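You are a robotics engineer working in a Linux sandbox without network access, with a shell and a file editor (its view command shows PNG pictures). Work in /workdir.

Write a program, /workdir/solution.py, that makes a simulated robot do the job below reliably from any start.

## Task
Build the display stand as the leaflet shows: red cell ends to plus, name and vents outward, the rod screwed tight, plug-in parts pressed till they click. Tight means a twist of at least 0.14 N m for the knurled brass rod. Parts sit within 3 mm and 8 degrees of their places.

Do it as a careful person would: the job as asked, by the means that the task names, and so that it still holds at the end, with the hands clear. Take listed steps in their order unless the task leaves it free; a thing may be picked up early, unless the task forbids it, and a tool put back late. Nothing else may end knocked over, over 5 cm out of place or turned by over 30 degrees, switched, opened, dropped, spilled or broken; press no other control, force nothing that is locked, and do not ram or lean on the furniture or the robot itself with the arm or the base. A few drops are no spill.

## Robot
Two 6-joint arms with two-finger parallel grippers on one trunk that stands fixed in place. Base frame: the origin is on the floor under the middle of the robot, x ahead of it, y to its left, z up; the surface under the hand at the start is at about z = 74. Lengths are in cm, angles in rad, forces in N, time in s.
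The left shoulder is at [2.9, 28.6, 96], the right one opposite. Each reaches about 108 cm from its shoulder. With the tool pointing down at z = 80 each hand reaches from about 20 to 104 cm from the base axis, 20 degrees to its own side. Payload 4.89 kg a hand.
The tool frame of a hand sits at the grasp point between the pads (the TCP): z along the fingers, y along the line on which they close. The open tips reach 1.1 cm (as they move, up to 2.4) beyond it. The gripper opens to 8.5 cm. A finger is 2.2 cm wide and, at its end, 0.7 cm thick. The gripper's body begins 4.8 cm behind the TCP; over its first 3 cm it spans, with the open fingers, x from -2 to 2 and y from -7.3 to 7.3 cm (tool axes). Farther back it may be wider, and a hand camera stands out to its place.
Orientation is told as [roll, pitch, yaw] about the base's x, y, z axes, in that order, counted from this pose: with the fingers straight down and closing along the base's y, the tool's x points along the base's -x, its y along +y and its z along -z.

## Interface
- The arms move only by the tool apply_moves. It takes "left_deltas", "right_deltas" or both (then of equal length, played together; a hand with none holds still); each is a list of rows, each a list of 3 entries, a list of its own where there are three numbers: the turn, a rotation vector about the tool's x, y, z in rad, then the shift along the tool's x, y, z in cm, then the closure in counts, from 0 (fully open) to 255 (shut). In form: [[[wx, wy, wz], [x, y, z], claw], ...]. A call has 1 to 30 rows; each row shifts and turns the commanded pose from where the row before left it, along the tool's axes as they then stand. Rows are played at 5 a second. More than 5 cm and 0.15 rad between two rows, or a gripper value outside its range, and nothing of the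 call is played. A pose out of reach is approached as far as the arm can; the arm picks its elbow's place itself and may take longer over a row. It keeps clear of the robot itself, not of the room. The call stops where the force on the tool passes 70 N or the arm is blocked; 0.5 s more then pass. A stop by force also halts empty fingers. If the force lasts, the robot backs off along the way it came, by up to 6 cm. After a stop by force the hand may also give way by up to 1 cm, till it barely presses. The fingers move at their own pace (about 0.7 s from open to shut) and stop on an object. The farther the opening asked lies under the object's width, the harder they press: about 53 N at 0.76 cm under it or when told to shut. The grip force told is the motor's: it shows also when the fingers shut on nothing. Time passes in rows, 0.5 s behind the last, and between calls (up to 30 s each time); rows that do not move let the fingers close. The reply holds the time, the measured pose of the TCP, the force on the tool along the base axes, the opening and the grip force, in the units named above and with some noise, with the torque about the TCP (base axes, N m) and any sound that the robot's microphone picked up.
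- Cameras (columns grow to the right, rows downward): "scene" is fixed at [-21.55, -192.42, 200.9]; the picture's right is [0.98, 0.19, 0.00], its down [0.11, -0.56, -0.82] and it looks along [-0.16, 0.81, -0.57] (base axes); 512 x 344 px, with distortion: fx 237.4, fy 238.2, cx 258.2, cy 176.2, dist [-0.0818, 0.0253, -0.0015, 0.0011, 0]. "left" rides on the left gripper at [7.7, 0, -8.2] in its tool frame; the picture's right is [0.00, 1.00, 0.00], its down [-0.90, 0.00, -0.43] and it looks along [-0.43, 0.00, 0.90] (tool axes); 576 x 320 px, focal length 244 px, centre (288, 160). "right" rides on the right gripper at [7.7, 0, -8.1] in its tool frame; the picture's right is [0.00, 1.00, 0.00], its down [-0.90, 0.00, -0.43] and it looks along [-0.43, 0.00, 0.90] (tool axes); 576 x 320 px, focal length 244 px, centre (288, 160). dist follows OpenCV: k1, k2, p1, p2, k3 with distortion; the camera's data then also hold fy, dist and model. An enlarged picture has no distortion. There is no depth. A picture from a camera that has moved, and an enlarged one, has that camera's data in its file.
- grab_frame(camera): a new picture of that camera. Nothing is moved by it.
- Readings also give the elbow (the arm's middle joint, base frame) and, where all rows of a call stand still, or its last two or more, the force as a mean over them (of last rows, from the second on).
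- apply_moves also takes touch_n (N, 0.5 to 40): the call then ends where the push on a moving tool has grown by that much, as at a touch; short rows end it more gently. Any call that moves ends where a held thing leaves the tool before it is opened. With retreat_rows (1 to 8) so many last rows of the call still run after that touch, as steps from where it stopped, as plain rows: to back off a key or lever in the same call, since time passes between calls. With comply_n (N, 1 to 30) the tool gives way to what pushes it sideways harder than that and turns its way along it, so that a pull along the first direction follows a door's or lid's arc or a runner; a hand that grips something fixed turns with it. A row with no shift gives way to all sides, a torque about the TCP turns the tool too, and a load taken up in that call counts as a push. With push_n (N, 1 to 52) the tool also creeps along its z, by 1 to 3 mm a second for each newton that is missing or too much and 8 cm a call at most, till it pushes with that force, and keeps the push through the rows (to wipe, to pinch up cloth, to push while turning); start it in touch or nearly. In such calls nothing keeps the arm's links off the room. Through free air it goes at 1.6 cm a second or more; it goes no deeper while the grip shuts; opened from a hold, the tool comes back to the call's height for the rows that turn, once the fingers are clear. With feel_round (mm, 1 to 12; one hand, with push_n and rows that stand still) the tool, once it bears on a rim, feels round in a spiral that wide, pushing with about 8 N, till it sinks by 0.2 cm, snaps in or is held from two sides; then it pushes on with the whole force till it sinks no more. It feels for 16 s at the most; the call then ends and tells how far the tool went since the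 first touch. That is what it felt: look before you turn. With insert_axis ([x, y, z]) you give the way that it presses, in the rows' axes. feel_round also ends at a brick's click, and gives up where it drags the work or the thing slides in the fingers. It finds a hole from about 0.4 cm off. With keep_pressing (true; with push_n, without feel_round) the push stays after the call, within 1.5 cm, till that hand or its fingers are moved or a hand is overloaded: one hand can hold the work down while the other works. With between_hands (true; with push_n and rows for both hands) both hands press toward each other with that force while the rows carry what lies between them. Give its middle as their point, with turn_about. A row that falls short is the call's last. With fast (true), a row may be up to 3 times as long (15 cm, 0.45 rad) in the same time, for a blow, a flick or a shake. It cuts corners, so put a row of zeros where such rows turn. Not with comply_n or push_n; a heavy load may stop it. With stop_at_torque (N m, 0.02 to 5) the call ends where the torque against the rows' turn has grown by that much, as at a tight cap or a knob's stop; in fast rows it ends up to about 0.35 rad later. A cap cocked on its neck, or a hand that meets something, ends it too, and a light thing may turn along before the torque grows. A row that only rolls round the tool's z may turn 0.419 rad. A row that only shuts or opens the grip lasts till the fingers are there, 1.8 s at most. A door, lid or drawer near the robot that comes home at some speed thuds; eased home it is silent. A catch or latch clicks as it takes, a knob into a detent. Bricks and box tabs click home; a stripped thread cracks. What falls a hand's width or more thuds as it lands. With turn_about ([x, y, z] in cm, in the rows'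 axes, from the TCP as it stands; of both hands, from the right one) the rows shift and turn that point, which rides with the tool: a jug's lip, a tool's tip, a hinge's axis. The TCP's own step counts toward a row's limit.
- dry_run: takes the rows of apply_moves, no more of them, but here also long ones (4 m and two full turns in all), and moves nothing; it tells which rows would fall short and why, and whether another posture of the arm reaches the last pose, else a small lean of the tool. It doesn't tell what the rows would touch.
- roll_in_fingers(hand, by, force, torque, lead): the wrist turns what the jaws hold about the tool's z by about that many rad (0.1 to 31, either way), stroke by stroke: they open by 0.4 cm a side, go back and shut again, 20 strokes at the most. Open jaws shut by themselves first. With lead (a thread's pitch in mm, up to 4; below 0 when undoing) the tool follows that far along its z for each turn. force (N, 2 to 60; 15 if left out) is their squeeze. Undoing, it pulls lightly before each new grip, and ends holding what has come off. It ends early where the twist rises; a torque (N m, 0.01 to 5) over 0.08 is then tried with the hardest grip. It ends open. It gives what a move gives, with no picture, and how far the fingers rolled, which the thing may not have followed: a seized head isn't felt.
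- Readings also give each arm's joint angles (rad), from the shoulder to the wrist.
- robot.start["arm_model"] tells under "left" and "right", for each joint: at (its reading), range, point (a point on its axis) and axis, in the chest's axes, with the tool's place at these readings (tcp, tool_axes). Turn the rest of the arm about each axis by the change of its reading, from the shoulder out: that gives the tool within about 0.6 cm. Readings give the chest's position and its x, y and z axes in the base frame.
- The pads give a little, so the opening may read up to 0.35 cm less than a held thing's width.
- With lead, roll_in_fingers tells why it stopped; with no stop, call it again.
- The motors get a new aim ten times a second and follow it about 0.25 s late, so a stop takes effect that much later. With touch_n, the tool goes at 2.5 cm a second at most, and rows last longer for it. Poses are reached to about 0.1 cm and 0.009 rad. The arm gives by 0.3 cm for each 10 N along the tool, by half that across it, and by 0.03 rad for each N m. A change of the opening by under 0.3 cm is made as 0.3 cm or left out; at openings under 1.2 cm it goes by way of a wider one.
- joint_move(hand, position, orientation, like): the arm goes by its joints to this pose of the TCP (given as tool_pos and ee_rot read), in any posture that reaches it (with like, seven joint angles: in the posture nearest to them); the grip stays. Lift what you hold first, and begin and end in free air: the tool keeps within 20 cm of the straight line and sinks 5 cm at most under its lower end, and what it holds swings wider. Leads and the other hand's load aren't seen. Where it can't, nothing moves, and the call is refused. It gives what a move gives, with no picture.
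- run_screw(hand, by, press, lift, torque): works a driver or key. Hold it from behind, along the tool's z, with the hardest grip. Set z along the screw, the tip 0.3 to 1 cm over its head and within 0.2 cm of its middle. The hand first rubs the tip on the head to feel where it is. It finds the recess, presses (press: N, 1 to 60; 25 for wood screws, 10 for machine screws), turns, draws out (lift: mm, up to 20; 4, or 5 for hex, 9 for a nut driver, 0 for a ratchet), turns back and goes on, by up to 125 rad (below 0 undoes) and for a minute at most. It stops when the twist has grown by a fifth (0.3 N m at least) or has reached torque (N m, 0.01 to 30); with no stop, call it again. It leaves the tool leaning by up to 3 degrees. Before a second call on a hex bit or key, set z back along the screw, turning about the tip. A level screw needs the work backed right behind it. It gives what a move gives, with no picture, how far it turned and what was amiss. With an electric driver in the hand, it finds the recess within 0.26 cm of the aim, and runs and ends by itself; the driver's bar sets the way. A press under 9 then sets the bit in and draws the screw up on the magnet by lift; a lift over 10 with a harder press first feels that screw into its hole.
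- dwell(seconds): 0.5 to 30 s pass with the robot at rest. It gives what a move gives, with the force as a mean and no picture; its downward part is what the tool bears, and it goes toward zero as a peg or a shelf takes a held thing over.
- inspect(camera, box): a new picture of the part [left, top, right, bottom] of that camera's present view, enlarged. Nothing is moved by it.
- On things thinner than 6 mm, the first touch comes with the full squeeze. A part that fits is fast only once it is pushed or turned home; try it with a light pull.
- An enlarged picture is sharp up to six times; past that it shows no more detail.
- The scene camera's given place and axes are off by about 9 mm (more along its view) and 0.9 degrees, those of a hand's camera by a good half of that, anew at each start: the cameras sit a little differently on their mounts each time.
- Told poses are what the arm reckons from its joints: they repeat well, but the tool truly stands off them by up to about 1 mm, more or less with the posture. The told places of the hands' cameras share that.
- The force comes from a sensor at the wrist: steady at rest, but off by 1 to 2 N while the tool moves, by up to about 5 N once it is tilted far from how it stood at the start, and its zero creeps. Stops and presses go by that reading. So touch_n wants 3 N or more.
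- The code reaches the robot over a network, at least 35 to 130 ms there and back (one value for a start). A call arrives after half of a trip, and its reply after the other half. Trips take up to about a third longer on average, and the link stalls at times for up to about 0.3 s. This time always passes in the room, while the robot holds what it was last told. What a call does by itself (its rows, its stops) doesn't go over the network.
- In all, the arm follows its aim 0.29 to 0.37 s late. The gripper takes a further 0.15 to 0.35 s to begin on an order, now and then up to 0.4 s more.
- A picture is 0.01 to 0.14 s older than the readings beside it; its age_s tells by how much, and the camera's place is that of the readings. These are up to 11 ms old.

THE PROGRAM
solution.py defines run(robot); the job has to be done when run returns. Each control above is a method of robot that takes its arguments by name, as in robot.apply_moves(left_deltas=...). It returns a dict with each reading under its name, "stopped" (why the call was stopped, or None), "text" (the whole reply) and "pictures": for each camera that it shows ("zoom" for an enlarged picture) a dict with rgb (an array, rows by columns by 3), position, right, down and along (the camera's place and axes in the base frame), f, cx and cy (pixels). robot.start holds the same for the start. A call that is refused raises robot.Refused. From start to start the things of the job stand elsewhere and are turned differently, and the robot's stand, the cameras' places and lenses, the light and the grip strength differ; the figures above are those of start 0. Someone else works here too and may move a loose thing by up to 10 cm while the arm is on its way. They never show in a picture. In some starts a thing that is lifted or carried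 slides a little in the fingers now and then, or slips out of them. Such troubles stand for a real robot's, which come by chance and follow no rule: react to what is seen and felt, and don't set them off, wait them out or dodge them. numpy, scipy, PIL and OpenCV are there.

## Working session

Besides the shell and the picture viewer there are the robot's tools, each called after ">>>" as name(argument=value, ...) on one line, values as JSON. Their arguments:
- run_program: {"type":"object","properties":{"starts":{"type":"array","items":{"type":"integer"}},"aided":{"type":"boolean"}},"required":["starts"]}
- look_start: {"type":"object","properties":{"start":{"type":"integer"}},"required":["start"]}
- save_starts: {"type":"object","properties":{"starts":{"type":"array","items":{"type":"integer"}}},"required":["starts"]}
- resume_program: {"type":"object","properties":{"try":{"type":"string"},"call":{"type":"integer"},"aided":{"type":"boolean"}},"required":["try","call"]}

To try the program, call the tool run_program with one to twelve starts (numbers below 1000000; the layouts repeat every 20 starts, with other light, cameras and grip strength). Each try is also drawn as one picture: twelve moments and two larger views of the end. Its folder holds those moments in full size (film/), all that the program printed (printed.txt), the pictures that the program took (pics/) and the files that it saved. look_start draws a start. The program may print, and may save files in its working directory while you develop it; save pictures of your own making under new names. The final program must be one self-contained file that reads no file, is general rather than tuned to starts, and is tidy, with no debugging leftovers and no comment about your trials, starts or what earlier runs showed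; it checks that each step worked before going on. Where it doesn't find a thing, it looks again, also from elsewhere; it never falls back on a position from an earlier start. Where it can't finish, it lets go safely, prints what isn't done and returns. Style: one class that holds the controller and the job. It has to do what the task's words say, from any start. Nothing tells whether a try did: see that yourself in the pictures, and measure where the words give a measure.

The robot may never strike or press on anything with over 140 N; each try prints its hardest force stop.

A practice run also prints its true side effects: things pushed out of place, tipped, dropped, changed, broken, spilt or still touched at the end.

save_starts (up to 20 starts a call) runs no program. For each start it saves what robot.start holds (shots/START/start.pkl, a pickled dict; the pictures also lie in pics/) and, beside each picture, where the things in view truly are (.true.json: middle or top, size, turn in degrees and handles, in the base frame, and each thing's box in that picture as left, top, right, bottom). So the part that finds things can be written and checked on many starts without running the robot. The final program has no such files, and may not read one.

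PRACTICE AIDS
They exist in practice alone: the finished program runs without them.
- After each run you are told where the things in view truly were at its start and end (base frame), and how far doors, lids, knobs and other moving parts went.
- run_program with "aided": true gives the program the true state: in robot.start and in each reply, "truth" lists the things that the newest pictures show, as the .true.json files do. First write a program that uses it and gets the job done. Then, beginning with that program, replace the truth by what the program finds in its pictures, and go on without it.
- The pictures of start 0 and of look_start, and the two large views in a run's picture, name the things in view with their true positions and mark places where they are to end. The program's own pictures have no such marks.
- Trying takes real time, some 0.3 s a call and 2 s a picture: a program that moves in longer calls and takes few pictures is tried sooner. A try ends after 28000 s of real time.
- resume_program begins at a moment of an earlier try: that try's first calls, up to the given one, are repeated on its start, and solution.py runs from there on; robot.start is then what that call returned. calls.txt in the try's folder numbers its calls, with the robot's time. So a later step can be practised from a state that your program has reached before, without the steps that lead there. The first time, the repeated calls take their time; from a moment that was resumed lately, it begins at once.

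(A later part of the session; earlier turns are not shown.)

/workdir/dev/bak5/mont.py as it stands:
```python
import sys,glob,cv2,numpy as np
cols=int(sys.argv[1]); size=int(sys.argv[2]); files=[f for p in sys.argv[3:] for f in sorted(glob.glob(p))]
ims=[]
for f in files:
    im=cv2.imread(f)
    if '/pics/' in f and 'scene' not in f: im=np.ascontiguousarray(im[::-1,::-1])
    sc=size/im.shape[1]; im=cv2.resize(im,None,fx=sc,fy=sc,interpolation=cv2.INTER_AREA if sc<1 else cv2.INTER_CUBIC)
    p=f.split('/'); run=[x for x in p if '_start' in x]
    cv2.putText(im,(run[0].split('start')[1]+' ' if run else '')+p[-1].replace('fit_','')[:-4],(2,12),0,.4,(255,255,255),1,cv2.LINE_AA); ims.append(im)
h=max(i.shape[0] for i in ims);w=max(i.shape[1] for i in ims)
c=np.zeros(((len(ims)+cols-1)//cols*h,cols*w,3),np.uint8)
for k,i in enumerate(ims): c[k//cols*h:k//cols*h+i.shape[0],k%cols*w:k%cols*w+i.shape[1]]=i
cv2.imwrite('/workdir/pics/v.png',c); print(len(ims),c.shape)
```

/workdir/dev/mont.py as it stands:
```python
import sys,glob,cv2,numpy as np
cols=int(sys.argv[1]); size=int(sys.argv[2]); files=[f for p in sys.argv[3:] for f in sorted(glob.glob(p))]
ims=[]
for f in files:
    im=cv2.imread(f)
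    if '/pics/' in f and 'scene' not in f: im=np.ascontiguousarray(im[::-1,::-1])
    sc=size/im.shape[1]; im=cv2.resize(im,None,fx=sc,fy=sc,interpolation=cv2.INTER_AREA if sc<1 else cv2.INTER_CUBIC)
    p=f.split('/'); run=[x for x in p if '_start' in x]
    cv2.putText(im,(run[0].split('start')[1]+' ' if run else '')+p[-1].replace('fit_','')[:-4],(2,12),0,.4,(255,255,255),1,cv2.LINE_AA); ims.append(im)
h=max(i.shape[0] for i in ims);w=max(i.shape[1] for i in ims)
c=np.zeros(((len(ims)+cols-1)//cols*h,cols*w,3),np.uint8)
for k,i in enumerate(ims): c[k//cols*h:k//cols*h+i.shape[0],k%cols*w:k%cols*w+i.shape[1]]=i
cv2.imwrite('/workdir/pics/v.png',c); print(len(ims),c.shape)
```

```bash
cd /workdir/dev; cat ctrl.py; cat mk.py; cat z.sh sm.sh
```

```text
class StandBuilder:
    """Controller and job: finds the kit's parts with the hand cameras and assembles the display stand."""

    def __init__(self, robot):
        self.robot, self.reply = robot, robot.start
        self.aim = {hand: self.tool(hand) for hand in HANDS}
        self.claw = {hand: 0 for hand in HANDS}
        self.arms = {hand: self.arm_geometry(hand) for hand in HANDS}
        self.lens = {hand: np.zeros(7) for hand in HANDS}
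        self.cast = {hand: np.zeros(3) for hand in HANDS}
        self.shapes = {"stand": stand_shape(), **part_shapes()}
        self.chance = np.random.default_rng(0)
        self.board = self.stand = frame((300, 0, TABLE + BOARD_THICK))
        self.boards = {}
        self.hand = "right"
        self.loads = {hand: None for hand in HANDS}
        self.clicked = False
        self.cloth = np.zeros((0, 3))
        self.parts = {name: Record(name=name, kind=kind, body=self.shapes[kind], pose=None, seated=False, fast=False,
                                   presses=0, misses=[]) for name, kind in KINDS.items()}
        self.heights = None
        self.shots = robot.start["pictures"]
        self.mount = {hand: inverse(self.aim[hand]) @ self.told_camera(self.shots[hand]) for hand in HANDS}

    # ---- Arms

    def tool(self, hand):
        turn = Rotation.from_euler("xyz", self.reply[hand + "_ee_rot"]).as_matrix()
        return frame(self.reply[hand + "_tool_pos"], turn @ DOWN)

    @property
    def held(self):
        """What the working hand holds: the part, its pose in the tool frame and its width; or None."""
        return self.loads[self.hand]

    def width(self, hand):
        return self.reply[hand + "_width"]

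    def arm_geometry(self, hand):
        model = self.robot.start["arm_model"][hand]
        chest = frame(self.reply["chest position"], np.transpose(self.reply["chest axes"]))
        return Record(at=np.array(model["at"]), limits=np.array(model["range"]), points=carry(chest, model["point"]),
                      axes=unit(np.array(model["axis"]) @ chest[:3, :3].T), tool=self.tool(hand))

    def posture(self, hand, tool):
        """The joint angles and link corners with which an arm reaches a tool pose, or None."""
        arm = self.arms[hand]
        points, axes, pitch_axis = arm.points, arm.axes, arm.axes[1]
        length = (arm.tool[:3, 3] - points[5]) @ arm.tool[:3, 2]
        home, wrist = [pose[:3, 3] - length * pose[:3, 2] - points[0] for pose in (arm.tool, tool)]
        aside = home @ pitch_axis / np.hypot(*wrist[:2])
        if abs(aside) > 0.7:
            return None
        pan = angle(axes[0], pitch_axis, turned(Z, np.arccos(aside)) @ wrist)
        back = turned(axes[0], -pan)
        x, z = back @ tool[:3, 0], back @ tool[:3, 2]
        hinge = np.cross(pitch_axis, z) * np.sign(np.cross(pitch_axis, arm.tool[:3, 2]) @ axes[5])
        pitch = angle(pitch_axis, axes[5], hinge)
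        swing = turned(pitch_axis, pitch)
        second, first = [points[0] + back @ wrist + swing @ (points[i] - points[0] - home) for i in (5, 4)]
        upper, fore, span = [link - pitch_axis * (link @ pitch_axis)
                             for link in (points[3] - points[1], points[4] - points[3], first - points[1])]
        cosine = (span @ span - upper @ upper - fore @ fore) / (2 * np.sqrt((upper @ upper) * (fore @ fore)))
        if abs(cosine) > np.cos(LEAST_BEND):
            return None
        bend = np.arccos(cosine) - angle(pitch_axis, upper, fore)
        lift = angle(pitch_axis, upper + turned(pitch_axis, bend) @ fore, span)
        nod = angle(axes[5], arm.tool[:3, 2], swing.T @ z)
        roll = angle(axes[6], arm.tool[:3, 0], turned(axes[5], -nod) @ swing.T @ x)
        joints = arm.at + [pan, lift, 0, bend, (pitch - lift - bend) * (axes[4] @ pitch_axis), nod, roll]
        middle = arm.limits.mean(1)
        joints = middle + (joints - middle + np.pi) % (2 * np.pi) - np.pi
        margin = np.minimum(joints - arm.limits[:, 0], arm.limits[:, 1] - joints)
        if np.delete(margin, 2).min() < 0.06 or abs(np.sin(joints[5])) < 0.35:
            return None
        elbow = points[1] + turned(pitch_axis, lift) @ (points[3] - points[1])
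        corners = (np.array([elbow, first, second]) - points[0]) @ back
        return Record(joints=joints, corners=np.r_[corners, [wrist]] + points[0])

    def attitude(self, hand, joints):
        """The tool's axes at these joint angles."""
        arm = self.arms[hand]
        turn = np.eye(3)
        for axis, by in zip(arm.axes, joints - arm.at):
            turn = turn @ turned(axis, by)
        return turn @ arm.tool[:3, :3]

    def line(self, hand, start, end, stride=4.0):
        """Tool poses, one a row, along a straight line; the tool turns the way that its joints allow."""
        turn = rotvec(inverse(start) @ end)
        ends = [self.posture(hand, pose) for pose in (start, end)] if np.linalg.norm(turn) > 0.5 else [None]
        count = max(2, int(np.ceil(np.linalg.norm(end[:3, 3] - start[:3, 3]) / stride * 1.2)))
        while True:
            shares = np.arange(1, count + 1) / count
            shares -= 0.2 * np.sin(2 * np.pi * shares) / (2 * np.pi) * (1 + 3 * (count < 5))
            turns = [self.attitude(hand, ends[0].joints + share * (ends[1].joints - ends[0].joints)) if all(ends)
                     else start[:3, :3] @ turned(turn, share) for share in shares]
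            poses = [frame(start[:3, 3] + share * (end[:3, 3] - start[:3, 3]), turn)
                     for share, turn in zip(shares, turns)][:-1] + [end]
            steps = [inverse(a) @ b for a, b in zip([start] + poses, poses)]
            excess = max(max(np.linalg.norm(rotvec(step)) / 0.145, np.linalg.norm(step[:3, 3]) / 4.9) for step in steps)
            if excess < 1:
                return poses
            count = max(count + 1, int(count * excess))

    def play(self, hand, poses, **options):
        """Play tool poses as rows, and keep track of the pose that the arm aims at. True if all of them were played."""
        for first in range(0, len(poses), 30):
            path = [self.aim[hand]] + poses[first:first + 30]
            steps = [inverse(a) @ b for a, b in zip(path, path[1:])]
            rows = [[rotvec(step).tolist(), step[:3, 3].tolist(), self.claw[hand]] for step in steps]
            self.reply = self.robot.apply_moves(**{hand + "_deltas": rows}, **options)
            self.clicked |= "snap" in self.reply["text"]
            short = self.reply["stopped"] or np.linalg.norm((self.tool(hand) - path[-1])[:3, 3]) > 0.5
            self.aim[hand] = self.tool(hand) if short else path[-1]
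            self.mind_load()
            if short:
                return False
        off = inverse(self.aim[hand]) @ self.tool(hand)
        self.aim[hand] = self.aim[hand] @ frame(0.4 * off[:3, 3], 0.4 * rotvec(off))
        return True

    def mind_load(self):
        """Break off what is being done if the held part has left the fingers."""
        held = self.held
        if held and ("left the tool" in str(self.reply["stopped"]) or self.width(self.hand) < held.width - 0.45):
            held.part.pose, self.loads[self.hand] = self.tool(self.hand) @ held.grip, None
            raise InterruptedError(f"the {held.part.name} slipped out of the fingers")

    def move(self, hand, end, stride=4.0, **options):
        return self.play(hand, self.line(hand, self.aim[hand], end, stride) + [end], **options)

    # ---- Pictures

    @staticmethod
    def told_camera(shot):
        left, _, right = np.linalg.svd(np.c_[shot["right"], shot["down"], shot["along"]])
        return frame(shot["position"], left @ right)

    def view(self, hand, shot):
        """A picture with its camera's data, and its colours balanced on the board or the table."""
        image = cv2.GaussianBlur(shot["rgb"].astype(np.float32), (0, 0), 0.8)
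        view = Record(hand=hand, image=image, told=self.told_camera(shot), told_focal=shot["f"], width=self.width(hand),
                      centre=np.array([shot["cx"], shot["cy"]]), grain=1.5)
        view.tool = view.told @ inverse(self.mount[hand])
        self.correct(view, self.lens[hand])
        tones = tone(image)
        some = tones[::4, ::4].reshape(-1, 3)
        for name in ("board", "table"):
            offsets = some - tone(SWATCHES[name][0])
            near = np.abs(offsets[:, 1:] - self.cast[hand][1:]).max(1) < 0.16
            if near.mean() > 0.08:
                self.cast[hand] = np.median(offsets[near], 0)
                break
        cells = np.int32(np.clip((tones - self.cast[hand] - TONE_LOW) / TONE_STEP + 0.5, 0, np.subtract(TONE_CELLS, 1)))
        fingers = cv2.dilate(silhouette(view, self.screens(view)[0][0], view.tool),
                             np.ones((round(view.focal / 25) | 1,) * 2))
        cells = np.where(fingers, -1, np.ravel_multi_index(np.moveaxis(cells, -1, 0), TONE_CELLS))
        view.tones, view.level = np.pad(cells, 1, constant_values=-1), self.cast[hand][0]
        return view

    @staticmethod
    def correct(view, lens):
        view.pose, view.focal = view.told @ frame(lens[:3], lens[3:6]), view.told_focal * (1 + lens[6])

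    def camera(self, hand, tool):
        """What a hand's camera would be at a tool pose."""
        shot = self.shots[hand]
        view = Record(told=tool @ self.mount[hand], told_focal=shot["f"], centre=np.array([shot["cx"], shot["cy"]]),
                      size=np.array(shot["rgb"].shape[1::-1]))
        self.correct(view, self.lens[hand])
        return view

    def enlarged(self, hand, middle, zoom):
        size = self.camera(hand, self.aim[hand]).size
        half = size / 2 / zoom
        middle = np.clip(middle, half, size - half)
        return self.robot.inspect(camera=hand, box=np.r_[middle - half, middle + half].tolist())["pictures"]["zoom"]

    def close_up(self, hand, points, margin=8):
        """An enlarged picture that holds the given points."""
        camera = self.camera(hand, self.tool(hand))
        pixels = np.clip(project(camera, points), 0, camera.size)
        zoom = np.clip((camera.size / (np.ptp(pixels, axis=0) + 2 * margin)).min(), 1.05, 5)
        return self.view(hand, self.enlarged(hand, (pixels.min(0) + pixels.max(0)) / 2, zoom))

    def panorama(self, hand):
        """The camera's whole view at twice its size, put together from four enlarged pictures."""
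        size = self.camera(hand, self.aim[hand]).size
        return self.stitched([self.view(hand, self.enlarged(hand, size * [column, row], 2))
                              for row in (0.25, 0.75) for column in (0.25, 0.75)])

    @staticmethod
    def stitched(tiles):
        def joined(pieces):
            return np.vstack([np.hstack(pieces[:2]), np.hstack(pieces[2:])])

        view = tiles[0]
        view.image = joined([tile.image * np.float32(np.exp(view.level - tile.level)) for tile in tiles])
        view.tones = np.pad(joined([tile.tones[1:-1, 1:-1] for tile in tiles]), 1, constant_values=-1)
        return view
# build solution.py:  mk.py final | mk.py [stop=PART] [from=RUN:PART] [extra=file]
import sys,base64,pickle,glob
src=''.join(open('/workdir/dev/'+f).read() for f in ['geo.py','models.py','ctrl.py','see.py','plan.py','job.py'])
if sys.argv[1:]!=['final']:
    a=dict(x.split('=') for x in sys.argv[1:]); state=None
    if 'from' in a:
        run,part=a['from'].split(':'); d=glob.glob(f'/workdir/runs/{run}*')[0]; raw=open(f'{d}/ck_{part}.pkl','rb').read()
        state=base64.b64encode(raw).decode(); print('try',d.split('/')[-1],'call',pickle.loads(raw)['count'])
    src+=open('/workdir/dev/dbg.py').read()+f"\nSTOP={a.get('stop','').replace('_',' ')!r}\nSTATE={state!r}\nFAULT={ {k.split(':')[0].replace('_',' '):float(k.split(':')[1]) for k in a.get('fault','').split(',') if k}!r}\nSEED={a.get('seed',0)}\n"
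    if 'extra' in a: src+=open('/workdir/dev/'+a['extra']).read()
compile(src,'s','exec'); open('/workdir/solution.py','w').write(src)
#!/bin/bash
# z.sh RUN FROM TO [lines] [width]
echo "=== $1"; sed -n "/$2/,/$3/p" /workdir/runs/$1/log.txt | grep -v -e "fit.identify" -e way_round -e "^ *marks" -e "study" -e creep -e "^ *-> [-01]" -e "^ *grip" -e "^ *insert" | sed 's/^ *//; s/ height None//; s/fast False//; s/ apply / /; s/share //; s/match //; s/moved //; s/long panel/LP/; s/end panel/EP/; s/ panel/P/; s/fit.glance./gl/; s/fit.refit./rf/; s/plan .* -> step/plan/; s/ \[[-. 0-9]*\]$//; s/settle \(x.\) .* p\[/settle \1 p[/' | cut -c1-${5:-130} | head -${4:-20}
#!/bin/bash
# sm.sh RUN: events per try
for d in /workdir/runs/$1*; do echo "== $(basename $d): $(grep -a -e '^ *after' -e SLIP -e "NOT ENT" -e INJECTED -e FAILED -e '^ *drag' -e '^ *hand_over' -e '^ *let_go' -e '^ *fasten' -e '^ *find_stand' -e '^ *set_down' -e Traceback $d/log.txt | sed 's/^ *//; s/ @[0-9]*//; s/ true.*//; s/ fast.*//; s/^after /./; s/ height -\?0.[01][0-9]*//; s/ height None/?/; s/^set_down.*/dn/; s/ panel/P/; s/ cell/C/; s/ height /^/' | awk '{if($0 ~ /^\.[a-zA-Z]*$/ && prev ~ /^\.[a-zA-Z]*$/) {prev=$0; next}; prev=$0; printf "%s; ", $0}')"; done
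```

```bash
cd /workdir/dev; cat dbg.py; ls ../runs/028_start127/pics | grep png | tr '\n' ' '
```

```text
# ================= development hooks =================
import pickle, time, base64, traceback, functools
np.set_printoptions(precision=3, suppress=True, linewidth=200, formatter={"float": lambda v: f"{v:.3f}".rstrip("0").replace("0.", ".", int(abs(v) < 1))})
LOG = open("log.txt", "w", buffering=1)
DEPTH = [0]
def log(*a): LOG.write("  " * DEPTH[0] + " ".join(str(x) for x in a) + "\n")
def brief(x):
    if isinstance(x, np.ndarray) and x.shape == (4, 4): return f"<{x[:3, 3].round(2)} {np.degrees(np.arccos(np.clip(x[2, 2], -1, 1))):.0f}>"
    if isinstance(x, Record):
        if hasattr(x, "name"): return x.name
        if hasattr(x, "rating"): return f"{x.rating:.2f} {brief(getattr(x, 'pose', None))}"
        if hasattr(x, "take"): return f"step {x.hand} {x.purpose} w{x.width} take{brief(x.take)} give{brief(x.give)}"
        return "R"
    if isinstance(x, np.ndarray): return str(x) if x.size < 8 else "A"
    if isinstance(x, (list, tuple)): return "(" + ",".join(brief(y) for y in x[:3]) + ")"
    if isinstance(x, float): return f"{x:.3f}"
    return str(x)
class Spy:
    def __init__(self, robot, count): self.r, self.count, self.start, self.Refused = robot, count, robot.start, robot.Refused
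    def __getattr__(self, name):
        def call(**k):
            r = getattr(self.r, name)(**k); self.count += 1
            self.truth = r.get("truth") or None if name == "inspect" else self.__dict__.get("truth")
            if name in ("inspect", "grab_frame"): return r
            h = k.get("hand") or ("left" if "left_deltas" in k else "right")
            opts = {a: (brief(np.array(v)) if isinstance(v, list) else v) for a, v in k.items() if "deltas" not in a and a != "hand"}
            extra = [l for l in r["text"].split("\n") if l and not l.startswith(("left_", "right_", "chest", "time", "truth", "head pan")) and "joints allow" not in l]
            extra = [l.split("; the commanded")[0].replace("the force on the tool changed by as much as was asked", "TOUCH").replace(f" ({h} hand)", "").replace(f"the {h} tool went since the first touch", "went") for l in extra]
            opts.pop("insert_axis", 0)
            if name == "roll_in_fingers": log({a: v for a, v in r.items() if not a.startswith(("left", "chest", "text", "pictures")) and "joint" not in a})
            if (opts and list(opts) != ["touch_n"]) or extra or VERBOSE:
                log(f"#{self.count} t{r['time']:.0f} {name[:5]} {h[0]} n{len(k.get(h + '_deltas', []))} {" ".join(a[:4] + str(v) for a, v in opts.items())} p{np.array(r[h + '_tool_pos'])} f{r[h + '_force']} w{r[h + '_width']}", " | ".join(extra)[:400])
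            return r
        return call
VERBOSE = False
def hook(name, quiet=False):
    f = getattr(StandBuilder, name)
    @functools.wraps(f)
    def g(self, *a, **k):
        if not quiet: log(name, *[brief(x) for x in a[:1]], f"@{self.robot.count}")
        DEPTH[0] += not quiet; t = time.time()
        try: r = f(self, *a, **k)
        finally: DEPTH[0] -= not quiet
        if (r is not None and r is not True) or quiet: log(" " if not quiet else name, *([brief(x) for x in a] if quiet else []), "->", brief(r), f"{time.time() - t:.0f}s" if time.time() - t > 3 else "")
        return r
    setattr(StandBuilder, name, g)
FITS = []
def crop(view, body, pose, size=240):
    p = project(view, carry(pose, body.corners)); p = np.clip(p, 0, view.rgb.shape[1::-1]); m = (p.min(0) + p.max(0)) / 2; h = max(np.ptp(p, axis=0).max() * .6, 10); sc = size / 2 / h
    M = np.float32([[sc, 0, size / 2 - m[0] * sc + .5 * sc - .5], [0, sc, size / 2 - m[1] * sc + .5 * sc - .5]])
    im = cv2.warpAffine(view.rgb, M, (size, size), flags=cv2.INTER_CUBIC)
    idx = outline(body, pose, view, [(gripper(round(view.width, 1))[:6], view.tool)])
    if len(idx):
        for u, v in (project(view, carry(pose, body.points[idx])) - m) * sc + size / 2 - .5: cv2.circle(im, (int(u * 16), int(v * 16)), 8, (0, 255, 255), -1, cv2.LINE_AA, 4)
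    return np.ascontiguousarray(im[::-1, ::-1])
def packed(self, v):
    return dict(hand=v.hand, told=v.told, told_focal=v.told_focal, width=v.width, centre=v.centre, tool=v.tool, pose=v.pose, focal=v.focal, grain=v.grain, level=v.level,
                png=cv2.imencode(".png", np.uint8(np.clip(v.image + .5, 0, 255)))[1], tones=cv2.imencode(".png", (v.tones + 1).astype("<i4").view(np.uint8).reshape(*v.tones.shape, 4))[1])
def install_hooks():
    S = StandBuilder
    ov, of, oi = S.view, S.fit, S.install
    def view(self, hand, shot):
        v = ov(self, hand, shot); v.rgb = shot["rgb"]; v.call = self.robot.count; return v
    def fit(self, body, pose, views, *a, **k):
        r = of(self, body, pose, views, *a, **k)
        import sys
        who = sys._getframe(1).f_code.co_name
        if who not in ("rated", "calibrate", "<genexpr>", "weigh_up", "way_round", "turn_seen"):
            kind = [n for n, b in self.shapes.items() if b is body][0]
            v = views[-1]
            log(f"fit[{who}] {kind} #{v.call} share {r[1]:.2f} match {self.match(body, r[0], views):.2f} moved {carry(r[0], body.middle) - carry(pose, body.middle)} {rotvec(r[0] @ inverse(pose))}")
            if len(views) == 1 and v.rgb.shape == v.image.shape: cv2.imwrite(f"fit_{v.call:04d}_{kind.replace(' ', '')}_{who.strip('<>')}.jpg", crop(v, body, r[0], 320)[..., ::-1])
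        return r
    def save(self, tag):
        state = {k: v for k, v in self.__dict__.items() if k not in ("robot", "shapes", "parts", "shots", "reply", "heights", "loads")}
        state["parts"] = {n: {k: v for k, v in p.__dict__.items() if k != "body"} for n, p in self.parts.items()}
        state["shots"] = {h: {**{k: self.shots[h][k] for k in ("f", "cx", "cy")}, "shape": self.shots[h]["rgb"].shape} for h in HANDS}
        state["reply"] = {k: v for k, v in self.reply.items() if k not in ("pictures", "truth", "arm_model")}
        state["count"] = self.robot.count
        pickle.dump(state, open(f"ck_{tag.replace(' ', '_')}.pkl", "wb"))
    def install(self, part):
        if part.seated or part.name in self.__dict__.setdefault("skipped", []): return
        if part.name == STOP: raise RuntimeError("stop asked")
        if not FAULT: return oi(self, part)
        try: oi(self, part)
        except RuntimeError as e:
            log("FAILED", part.name, e); print("FAILED", part.name, e); self.skipped.append(part.name)
            if part.name in ("dimmer", "lid", "rod", "flange"): raise
            if self.held: self.let_go()
    S.view, S.fit, S.install = view, fit, install
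    osv = S.survey
    S.survey = lambda self: None if self.boards else osv(self)
    op, ol = S.play, S.lift
    def lift(self, part):
        rng = self.__dict__.setdefault("dice", np.random.default_rng(int(1000 * self.arms["left"].tool[:3, 3].sum()) + SEED))
        done = self.__dict__.setdefault("dropped", [])
        odds = FAULT.get(part.kind, FAULT.get("all", 0)) * (part.name not in done)
        self.fuse = int(rng.integers(3, 34)) if rng.random() < odds else None
        ol(self, part)
    def play(self, hand, poses, **o):
        fuse = self.__dict__.get("fuse")
        if fuse is None or not self.held or o: return op(self, hand, poses, **o)
        if fuse >= len(poses):
            self.fuse -= len(poses); return op(self, hand, poses, **o)
        self.fuse = None; held = self.held; self.dropped.append(held.part.name)
        path = [self.aim[hand]] + poses[max(0, fuse - 24) * 0:fuse + 3]
        if len(path) > 28: op(self, hand, path[1:-25]); path = [self.aim[hand]] + path[-25:]
        steps = [inverse(a) @ b for a, b in zip(path, path[1:])]
        wide = int(max(0, 255 * (1 - (held.width + 0.7) / OPEN)))
        rows = [[rotvec(s).tolist(), s[:3, 3].tolist(), wide if i >= len(steps) - 3 else self.claw[hand]] for i, s in enumerate(steps)]
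        self.reply = self.robot.apply_moves(**{hand + "_deltas": rows + [[[0, 0, 0], [0, 0, 0], wide]] * 2}); self.aim[hand] = path[-1]
        log("INJECTED", held.part.name, "at", carry(inverse(self.stand) @ self.aim[hand] @ held.grip, held.part.body.middle).round(1))
        return op(self, hand, [self.aim[hand]])
    S.play, S.lift = play, lift
    oen = S.enter
    def enter(self, part, tool):
        done = self.__dict__.setdefault("misaimed", [])
        if FAULT.get("aim") and part.name not in done:
            done.append(part.name); a = self.dice.random() * 6.283
            off = np.r_[FAULT["aim"] * np.cos(a), FAULT["aim"] * np.sin(a), self.dice.uniform(-0.2, 0.4)]
            log("MISAIM", part.name, off.round(2)); tool = frame(off) @ tool
        r = oen(self, part, tool)
        if not r: log("NOT ENTERED", part.name)
        return r
    S.enter = enter
    oid, osp = S.identify, S.spot
    def dump(self, tag, part, views, args, r):
        if self.__dict__.get("lost") != part.name and not (tag == "id" and part.kind == "long panel"): return
        save(self, "tmp"); st = pickle.load(open("ck_tmp.pkl", "rb"))
        vs = [packed(self, v) for v in views]
        pickle.dump(dict(state=st, part=part.name, views=vs, args=args, result=r, truth=self.robot.__dict__.get("truth")), open(f"case_{self.robot.count:04d}_{tag}_{part.kind.replace(' ', '')}.pkl", "wb"))
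    def identify(self, part, views, *a):
        r = oid(self, part, views, *a); dump(self, "id", part, views, a, r)
        if part.kind == "long panel": log("marks", round(self.marks_seen(part, r.pose, views), 2), "y", r.pose[:3, 1].round(2))
        return r
    def spot(self, part, views):
        r = osp(self, part, views); dump(self, "spot", part, views, (), r[:5]); return r
    S.identify, S.spot = identify, spot
    for n in HOOKED:
        if hasattr(S, n): hook(n)
    for n in ("plan", "calibrate"): hook(n, True)
    oc = S.creep
    def creep(self, goal, stride, force, *a, **k):
        r = oc(self, goal, stride, force, *a, **k)
        if self.held: log(f"creep {stride} {force} off {(self.tool(self.hand) - goal)[:3, 3].round(2)} rot {rotvec(self.tool(self.hand) @ inverse(goal))} z {self.tool(self.hand)[2, 3]:.2f} f{self.reply[self.hand + '_force']}")
        return r
    S.creep = creep
    ost = S.settle
    def settle(self, tool):
        n = self.robot.count; ok = ost(self, tool); self.robot.ref = tool
        log(f"settle x{self.robot.count - n} off {(self.tool(self.hand) - tool)[:3, 3].round(2)} rot {rotvec(self.tool(self.hand) @ inverse(tool))} p{tool[:3, 3].round(2)}"); return ok
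    S.settle = settle
    ow, ocu, ofind, oadv = S.weigh_up, S.close_up, S.find, S.advance
    def close_up(self, *a, **k):
        self.robot.last = ocu(self, *a, **k); return self.robot.last
    def true_off(self, part, pose):
        t = self.robot.__dict__.get("truth") or []
        if isinstance(t, dict): t = [x for v in t.values() for x in (v if isinstance(v, list) else [])]
        key = {"front cell": "cell", "back cell": "cell", "dimmer": "dimmer board", "left panel": "end panel", "right panel": "end panel", "rod": "brass rod"}.get(part.name, part.name)
        m = carry(pose, part.body.middle); c = [x for x in t if key in x["name"] and "centre" in x]
        if not c: return ""
        x = min(c, key=lambda x: np.linalg.norm(x["centre"] - m)); return f"true{(x['centre'] - m).round(2)} tilt{x.get('tilt')}"
    def weigh_up(self):
        g = self.held.grip; ow(self); v = self.robot.last; p = self.held.part; pose = v.tool @ self.held.grip
        share = of(self, p.body, pose, [v], [1e-3] * 6, (0.04,))[1]
        log(f"weigh {p.kind} #{v.call} {share:.2f} {self.match(p.body, pose, [v]):.2f} moved {(carry(pose, p.body.middle) - carry(v.tool @ g, p.body.middle)).round(2)} {rotvec(self.held.grip @ inverse(g)).round(2)}", true_off(self, p, pose))
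        pickle.dump(dict(part=p.name, grip=g, result=self.held.grip, width=self.held.width, tool=self.tool(self.hand), hand=self.hand, true=true_off(self, p, pose), truth=self.robot.__dict__.get("truth"), view=packed(self, v)), open(f"weigh_{v.call:04d}.pkl", "wb"))
        cv2.imwrite(f"fit_{v.call:04d}_{p.kind.replace(' ', '')}_weigh.jpg", crop(v, p.body, pose, 320)[..., ::-1])
    def find(self, part):
        ofind(self, part); log("found", part.name, brief(part.pose), "height", brief(self.height_in_seat(part)), true_off(self, part, part.pose))
    def advance(self, part):
        save(self, f"{part.name}_{self.robot.count}")
        try: oadv(self, part)
        except InterruptedError as e: self.lost = part.name; log("SLIP", part.name, carry(inverse(self.stand) @ part.pose, part.body.middle).round(1)); raise
        log("after", part.name, "height", brief(self.height_in_seat(part)), "fast", part.fast, true_off(self, part, part.pose))
    S.weigh_up, S.close_up, S.find, S.advance = weigh_up, close_up, find, advance
    ots = S.turn_seen
    def turn_seen(self):
        got = []
        self.fit = lambda *a, **k: got.append(of(self, *a, **k)) or got[-1]
        try: r = ots(self)
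        finally: del self.fit
        if got:
            v = self.robot.last; p = self.held.part; tool = self.tool(self.hand); pose, share = max(got, key=lambda g: g[1])
            log(f"side {p.kind} #{v.call} {share:.2f} {brief(r)} raw {rotvec(inverse(tool) @ pose @ inverse(self.held.grip))[1]:.3f} off {(carry(pose, p.body.middle) - carry(tool @ self.held.grip, p.body.middle)).round(2)}", true_off(self, p, pose))
            cv2.imwrite(f"fit_{v.call:04d}_{p.kind.replace(' ', '')}_side.jpg", crop(v, p.body, pose, 320)[..., ::-1])
            save(self, "tmp"); pickle.dump(dict(state=pickle.load(open("ck_tmp.pkl", "rb")), part=p.name, grip=self.held.grip, width=self.held.width, view=packed(self, v), truth=self.robot.__dict__.get("truth")), open(f"side_{v.call:04d}.pkl", "wb"))
        return r
    S.turn_seen = turn_seen
    orr = S.route
    def route(self, hand, goal):
        r = orr(self, hand, goal)
        if not r: log("NO ROUTE", brief(self.aim[hand]), brief(goal))
        return r
    S.route = route
HOOKED = "survey install study grip set_down insert fasten screw let_go hand_over find_stand drag".split()
def restore(robot, state):
    b = StandBuilder.__new__(StandBuilder)
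    b.__dict__.update(state); b.robot = robot
    b.shapes = {"stand": stand_shape(), **part_shapes()}
    b.parts = {n: Record(**p, body=b.shapes[p["kind"]]) for n, p in state["parts"].items()}
    b.shots = {h: {**s, "rgb": np.zeros(s["shape"], np.uint8)} for h, s in state["shots"].items()}
    b.loads = {h: None for h in HANDS}; b.heights = None
    return b
def run(robot):
    install_hooks(); t = time.time()
    try:
        if STATE:
            state = pickle.loads(base64.b64decode(STATE)); b = restore(Spy(robot, state["count"]), state)
        else: b = StandBuilder(Spy(robot, 0))
        b.work()
        log("END")
    except Exception:
        log(traceback.format_exc()); print(traceback.format_exc()[-600:])
    print(f"real {time.time() - t:.0f}s")
000_left.png 000_right.png 000_scene.png 004_zoom.png 005_zoom.png 006_zoom.png 007_zoom.png 009_zoom.png 011_zoom.png 012_zoom.png 013_zoom.png 015_zoom.png 018_zoom.png 020_zoom.png 023_zoom.png 025_zoom.png 028_zoom.png 032_zoom.png 033_zoom.png 034_zoom.png 035_zoom.png 038_zoom.png 039_zoom.png 040_zoom.png 041_zoom.png 043_zoom.png 046_zoom.png 048_zoom.png 051_zoom.png 053_zoom.png 056_zoom.png 060_zoom.png 063_zoom.png 065_zoom.png 069_zoom.png 073_zoom.png 076_zoom.png 079_zoom.png 080_zoom.png 095_zoom.png 097_zoom.png 100_zoom.png 102_zoom.png 105_zoom.png 109_zoom.png 112_zoom.png 114_zoom.png 115_zoom.png 123_zoom.png 126_zoom.png 128_zoom.png 130_zoom.png 134_zoom.png 137_zoom.png 140_zoom.png 143_zoom.png 144_zoom.png 152_zoom.png 154_zoom.png 156_zoom.png 158_zoom.png 162_zoom.png 165_zoom.png 168_zoom.png 169_zoom.png 171_zoom.png 172_zoom.png 179_zoom.png 181_zoom.png 183_zoom.png 187_zoom.png 190_zoom.png 193_zoom.png 194_zoom.png 196_zoom.png 197_zoom.png 204_zoom.png 206_zoom.png 208_zoom.png 212_zoom.png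 214_zoom.png 216_zoom.png 223_zoom.png 225_zoom.png 227_zoom.png 234_zoom.png 236_zoom.png 238_zoom.png 245_zoom.png 247_zoom.png 249_zoom.png 256_zoom.png 258_zoom.png 260_zoom.png 267_zoom.png 269_zoom.png 271_zoom.png 277_zoom.png 279_zoom.png 282_zoom.png 288_zoom.png 290_zoom.png 292_zoom.png 299_zoom.png 301_zoom.png 303_zoom.png 310_zoom.png 312_zoom.png 314_zoom.png 320_zoom.png 322_zoom.png 324_zoom.png 331_zoom.png 333_zoom.png 335_zoom.png 
```

```bash
cd /workdir; P=runs/028_start127/pics; python3 mont.py 6 210 $(for n in 123 126 130 134 137 140 143 144 152 154 156 158 162 165 168 171 172 179 181 183 187 190 193 194 196 197 204 206 208 212; do echo $P/${n}_zoom.png; done); cat mont.py | head -30
```

```text
import sys
from PIL import Image, ImageDraw
def mont(files,cols=2,out='/workdir/pics/v.png',rot=True,scale=1.0):
    ims=[Image.open(f).convert('RGB') for f in files]
    if rot: ims=[i.rotate(180) for i in ims]
    if scale!=1: ims=[i.resize((int(i.width*scale),int(i.height*scale)),Image.LANCZOS) for i in ims]
    w=max(i.width for i in ims);h=max(i.height for i in ims)
    rows=(len(ims)+cols-1)//cols
    c=Image.new('RGB',(w*cols,h*rows))
    d=ImageDraw.Draw(c)
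    for k,(i,f) in enumerate(zip(ims,files)):
        c.paste(i,(k%cols*w,k//cols*h)); d.text((k%cols*w+3,k//cols*h+3),'/'.join(f.split('/')[-2:]),fill=(255,255,0))
    c.save(out)
if __name__=='__main__':
    a=sys.argv[1:]
    o={}
    while a[0].startswith('-'):
        if a[0]=='-c': o['cols']=int(a[1]);a=a[2:]
        elif a[0]=='-s': o['scale']=float(a[1]);a=a[2:]
        elif a[0]=='-o': o['out']=a[1];a=a[2:]
        elif a[0]=='-n': o['rot']=False;a=a[1:]
    mont(a,**o)Traceback (most recent call last):
  File "/workdir/mont.py", line 22, in <module>
    mont(a,**o)
    ~~~~^^^^^^^
  File "/workdir/mont.py", line 4, in mont
    ims=[Image.open(f).convert('RGB') for f in files]
         ~~~~~~~~~~^^^
    fp = builtins.open(filename, "rb")
FileNotFoundError: [Errno 2] No such file or directory: '6'
```

View /workdir/pics/v.png

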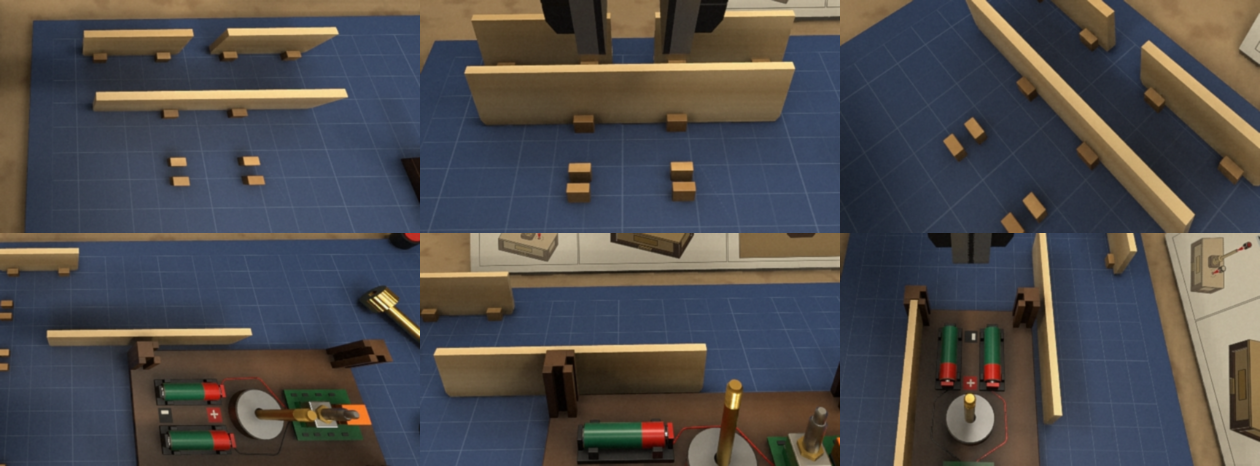

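```bash
cd /workdir; P=runs/028_start127/pics; python3 mont.py -c 5 -s 0.45 $(for n in 123 126 130 134 137 140 143 144 152 154 156 158 162 165 168 171 172 179 181 183 187 190 193 194 196 197 204 206 208 212; do echo $P/${n}_zoom.png; done)
```

```text
(no output)
```

View /workdir/pics/v.png

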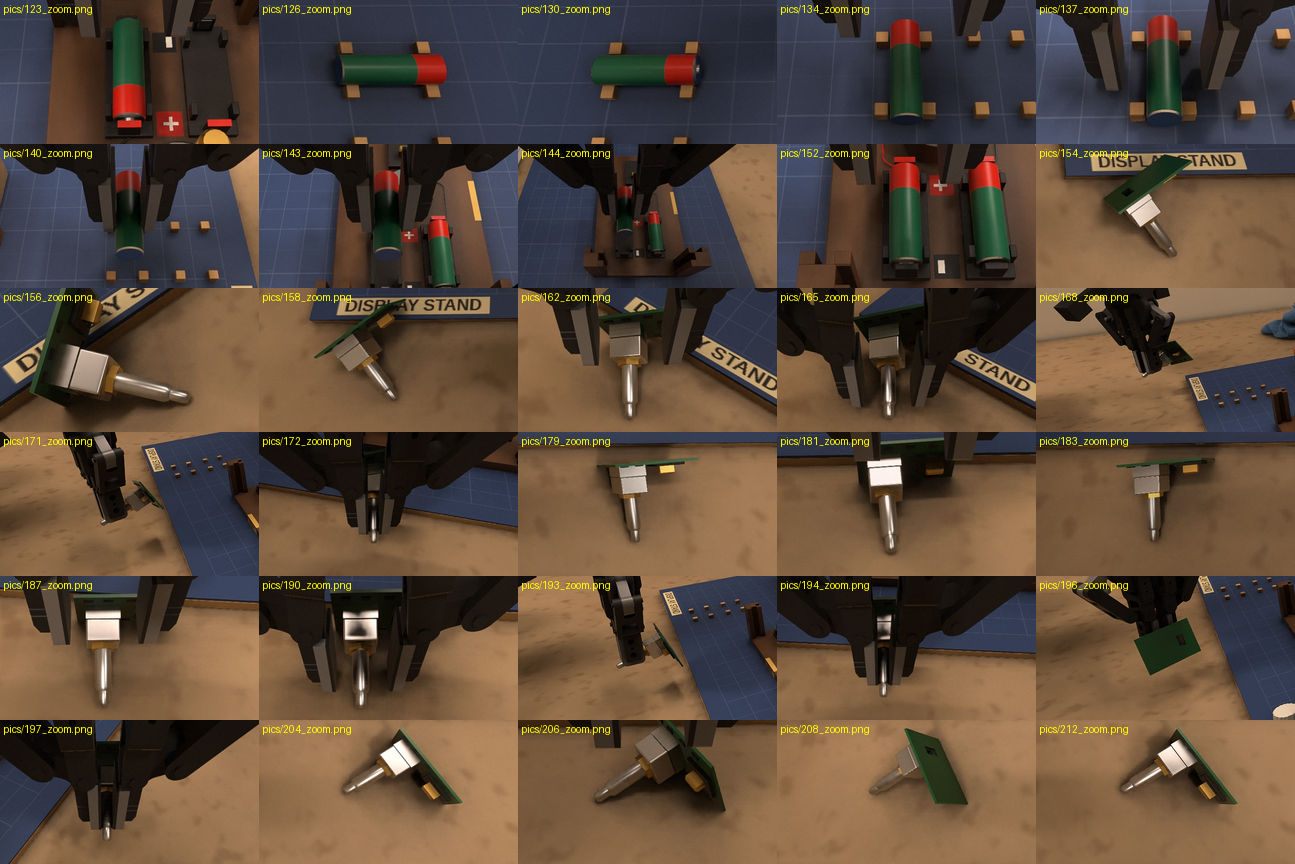

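```bash
cd /workdir/dev; python3 mk.py stop=relay; sed -n 1,140p geo.py
```

```text
from functools import lru_cache
from itertools import product, takewhile, zip_longest
from types import SimpleNamespace as Record

import cv2
import numpy as np
from scipy.linalg import block_diag
from scipy.spatial import cKDTree
from scipy.spatial.transform import Rotation

X, Y, Z = np.eye(3)
COMPASS = np.array([(np.sqrt(1 - z * z) * np.cos(2.39996 * i), np.sqrt(1 - z * z) * np.sin(2.39996 * i), z)
                    for i, z in enumerate(np.linspace(-0.997, 0.997, 300))])

# How the materials look in a picture that is balanced on the board: some typical RGB values of each.
SWATCHES = {
    "board": [(62, 77, 104), (44, 55, 76)],
    "table": [(168, 140, 102), (135, 110, 80)],
    "wood": [(255, 222, 160), (250, 235, 178), (151, 127, 89)],
    "brown": [(94, 69, 50), (62, 47, 35), (80, 66, 55)],
    "black": [(51, 49, 45), (18, 19, 22)],
    "brass": [(151, 112, 46), (197, 155, 75), (215, 190, 110), (250, 245, 195), (93, 62, 20)],
    "grey": [(155, 152, 143), (78, 75, 70)],
    "steel": [(158, 150, 133), (118, 107, 90), (247, 244, 236)],
    "white": [(244, 233, 204), (164, 160, 150)],
    "green": [(38, 95, 64), (73, 117, 89), (45, 89, 52), (22, 70, 44)],
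    "red": [(195, 55, 45), (186, 36, 23), (197, 77, 68)],
    "orange": [(241, 129, 58), (255, 125, 40), (130, 65, 35)],
    "cloth": [(59, 88, 124), (62, 89, 107), (40, 61, 79)],
}
COLOURS = list(SWATCHES)


def frame(shift=(0, 0, 0), turn=(0, 0, 0)):
    """A 4 x 4 pose from a shift and a rotation vector or matrix."""
    pose = np.eye(4)
    turn = np.asarray(turn, float)
    pose[:3, :3] = turn if turn.ndim == 2 else cv2.Rodrigues(turn)[0]
    pose[:3, 3] = shift
    return pose


def inverse(pose):
    return frame(-pose[:3, :3].T @ pose[:3, 3], pose[:3, :3].T)


def carry(pose, points):
    return np.asarray(points) @ pose[:3, :3].T + pose[:3, 3]


def raised(pose, by):
    return frame(by * Z) @ pose


def backed(tool, by):
    return tool @ frame(-by * Z)


def unit(vectors):
    return vectors / np.maximum(np.linalg.norm(vectors, axis=-1, keepdims=True), 1e-12)


def rotvec(matrix):
    return Rotation.from_matrix(matrix[:3, :3]).as_rotvec()


def angle(axis, start, end):
    """The turn about an axis that takes one direction towards another."""
    return np.arctan2(axis @ np.cross(start, end), start @ end - (start @ axis) * (end @ axis))


def turned(axis, by):
    return cv2.Rodrigues(np.asarray(axis, float) * by)[0]


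def bearing(azimuth, slant):
    return np.array([np.sin(slant) * np.cos(azimuth), np.sin(slant) * np.sin(azimuth), np.cos(slant)])


def prism(outline, low, high, colour, pose=np.eye(4), taper=1.0):
    """A convex solid: an anticlockwise outline drawn from z = low to high, its top scaled by taper."""
    outline = np.asarray(outline, float)
    count, middle = len(outline), outline.mean(0)
    foot = np.c_[outline, np.full(count, low)]
    top = np.c_[middle + (outline - middle) * taper, np.full(count, high + 1e-4)]
    sides = unit(np.cross(np.roll(foot, -1, 0) - foot, top - foot))
    normals = np.r_[sides, [-Z, Z]] @ pose[:3, :3].T
    corners = carry(pose, np.r_[foot, top])
    offsets = (normals * corners[np.r_[:count, 0, count]]).sum(1)
    edges = [(count + i, count + (i + 1) % count, i, count + 1) for i in range(count)]
    if high > low:
        edges += [(i, (i + 1) % count, i, count) for i in range(count)]
        edges += [(i, count + i, i, (i - 1) % count) for i in range(count)]
    return Record(corners=corners, normals=normals, offsets=offsets, edges=edges, colour=colour, flat=high == low)


def box(xs, ys, zs, colour, pose=np.eye(4)):
    (x0, x1), (y0, y1) = sorted(xs), sorted(ys)
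    return prism([(x0, y0), (x1, y0), (x1, y1), (x0, y1)], *sorted(zs), colour, pose)


def drum(radius, low, high, colour, pose=np.eye(4), taper=1.0, sides=32):
    angles = np.arange(sides) * 2 * np.pi / sides
    return prism(1.003 * radius * np.c_[np.cos(angles), np.sin(angles)], low, high, colour, pose, taper)


def gap(solid, points):
    """How far the points lie outside a solid (never overstated); negative within."""
    return (points @ solid.normals.T - solid.offsets).max(1)


def skin(solid, spacing):
    """Samples of a solid's faces: rows of place, normal and area."""
    count = len(solid.corners) // 2
    foot, top = solid.corners[:count], solid.corners[count:]
    rows = []
    for i in range(0 if solid.flat else count):
        j = (i + 1) % count
        sizes = np.linalg.norm([foot[j] - foot[i], top[i] - foot[i]], axis=1)
        u, v = [grid.reshape(-1, 1) for grid in np.meshgrid(*[spread(size, spacing) for size in sizes])]
        points = (1 - v) * (foot[i] + u * (foot[j] - foot[i])) + v * (top[i] + u * (top[j] - top[i]))
        rows.append(np.c_[points, np.tile(np.r_[solid.normals[i], sizes.prod() / len(points)], (len(points), 1))])
    for cap, normal in [(top, solid.normals[-1]), (foot, solid.normals[-2])][:1 if solid.flat else 2]:
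        axes = unit(np.array([cap[1] - cap[0], np.cross(normal, cap[1] - cap[0])]))
        flat = (cap - cap[0]) @ axes.T
        low, sizes = flat.min(0), np.ptp(flat, axis=0)
        grid = np.stack(np.meshgrid(*[spread(size, min(spacing, size / 3)) for size in sizes]), -1).reshape(-1, 2)
        points = cap[0] + (low + grid * sizes) @ axes
        points = points[gap(solid, points) < 1e-3]
        rows.append(np.c_[points, np.tile(np.r_[normal, sizes.prod() / len(grid)], (len(points), 1))])
    return np.concatenate(rows)


def rims(solid, spacing):
    """Samples of a solid's edges: rows of place, tangent, the normals on both sides, and whether it is sharp."""
    rows = []
    for a, b, *faces in solid.edges:
        a, b = solid.corners[a], solid.corners[b]
        one, other = solid.normals[[-1, -1] if solid.flat else faces]
        points = a + spread(np.linalg.norm(b - a), spacing)[:, None] * (b - a)
```

>>> run_program(starts=[127])

```text
start 127: the program ran to its end; ended at 699 s after 325 calls; force stops 0; side effects: none; picture: runs/029_start127/film.png
truly, at the start (base frame, cm): ballast weight middle [38.5, 25.9, 74.8], turned -4.0 degrees; name panel middle [62.0, 32.5, 77.1], turned -90.0 degrees; vent panel middle [67.0, 32.5, 77.1], turned -90.0 degrees; end panel middle [72.0, 38.0, 77.1], turned -90.0 degrees; end panel middle [72.0, 26.5, 77.1], turned -90.0 degrees; stand lid middle [66.5, -19.5, 75.8], turned -90.0 degrees; brass flange middle [55.0, -10.0, 75.4], turned -90.0 degrees; green cell middle [46.2, 10.9, 75.6], turned -147.0 degrees; green cell middle [51.9, 31.0, 75.6], turned -90.0 degrees; dimmer board middle [40.5, 40.4, 75.6], turned -58.0 degrees; orange relay middle [63.0, 48.9, 74.7], turned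 -174.0 degrees; knurled brass rod middle [56.9, -16.1, 75.8], turned 12.0 degrees; padded rod head middle [55.6, -27.3, 75.8], turned 171.0 degrees; dimmer knob middle [46.3, -6.9, 75.7], turned 107.0 degrees; stand floor middle [57.0, 7.0, 79.4], turned -90.0 degrees; blue project board middle [59.5, 7.0, 74.9], turned -90.0 degrees
truly, at the end (base frame, cm): ballast weight middle [57.1, 7.1, 76.7], turned -56.0 degrees; name panel middle [62.0, 32.5, 77.1], turned -90.0 degrees; vent panel middle [67.0, 32.5, 77.1], turned -90.0 degrees; end panel middle [72.0, 38.0, 77.1], turned -90.0 degrees; end panel middle [72.0, 26.5, 77.1], turned -90.0 degrees; stand lid middle [66.5, -19.5, 75.8], turned -90.0 degrees; brass flange middle [55.0, -10.0, 75.4], turned -90.0 degrees; green cell middle [55.1, 12.5, 77.0], turned -90.0 degrees; green cell middle [58.9, 12.5, 77.0], turned -90.0 degrees; dimmer board middle [37.0, 9.0, 75.1], turned -152.0 degrees; orange relay middle [63.0, 48.9, 74.7], turned -174.0 degrees; knurled brass rod middle [56.9, -16.1, 75.8], turned 15.0 degrees; padded rod head middle [55.6, -27.3, 75.8], turned 171.0 degrees; dimmer knob middle [46.3, -6.9, 75.7], turned 107.0 degrees; blue t-shirt middle [74.8, 62.3, 78.4], its own corners (two of the hem, then the upper outer ends) [[74.0, 71.7, 74.3], [76.6, 61.3, 74.2], [61.9, 70.4, 75.2], [80.7, 69.2, 74.1]], the middle of its top edge [71.6, 51.3, 74.5], 12% lying open
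Stopped: the dimmer does not go in.
Not fitted: dimmer, relay, name panel, vent panel, left panel, right panel, lid, flange, rod, knob, head.
real 1295s
```

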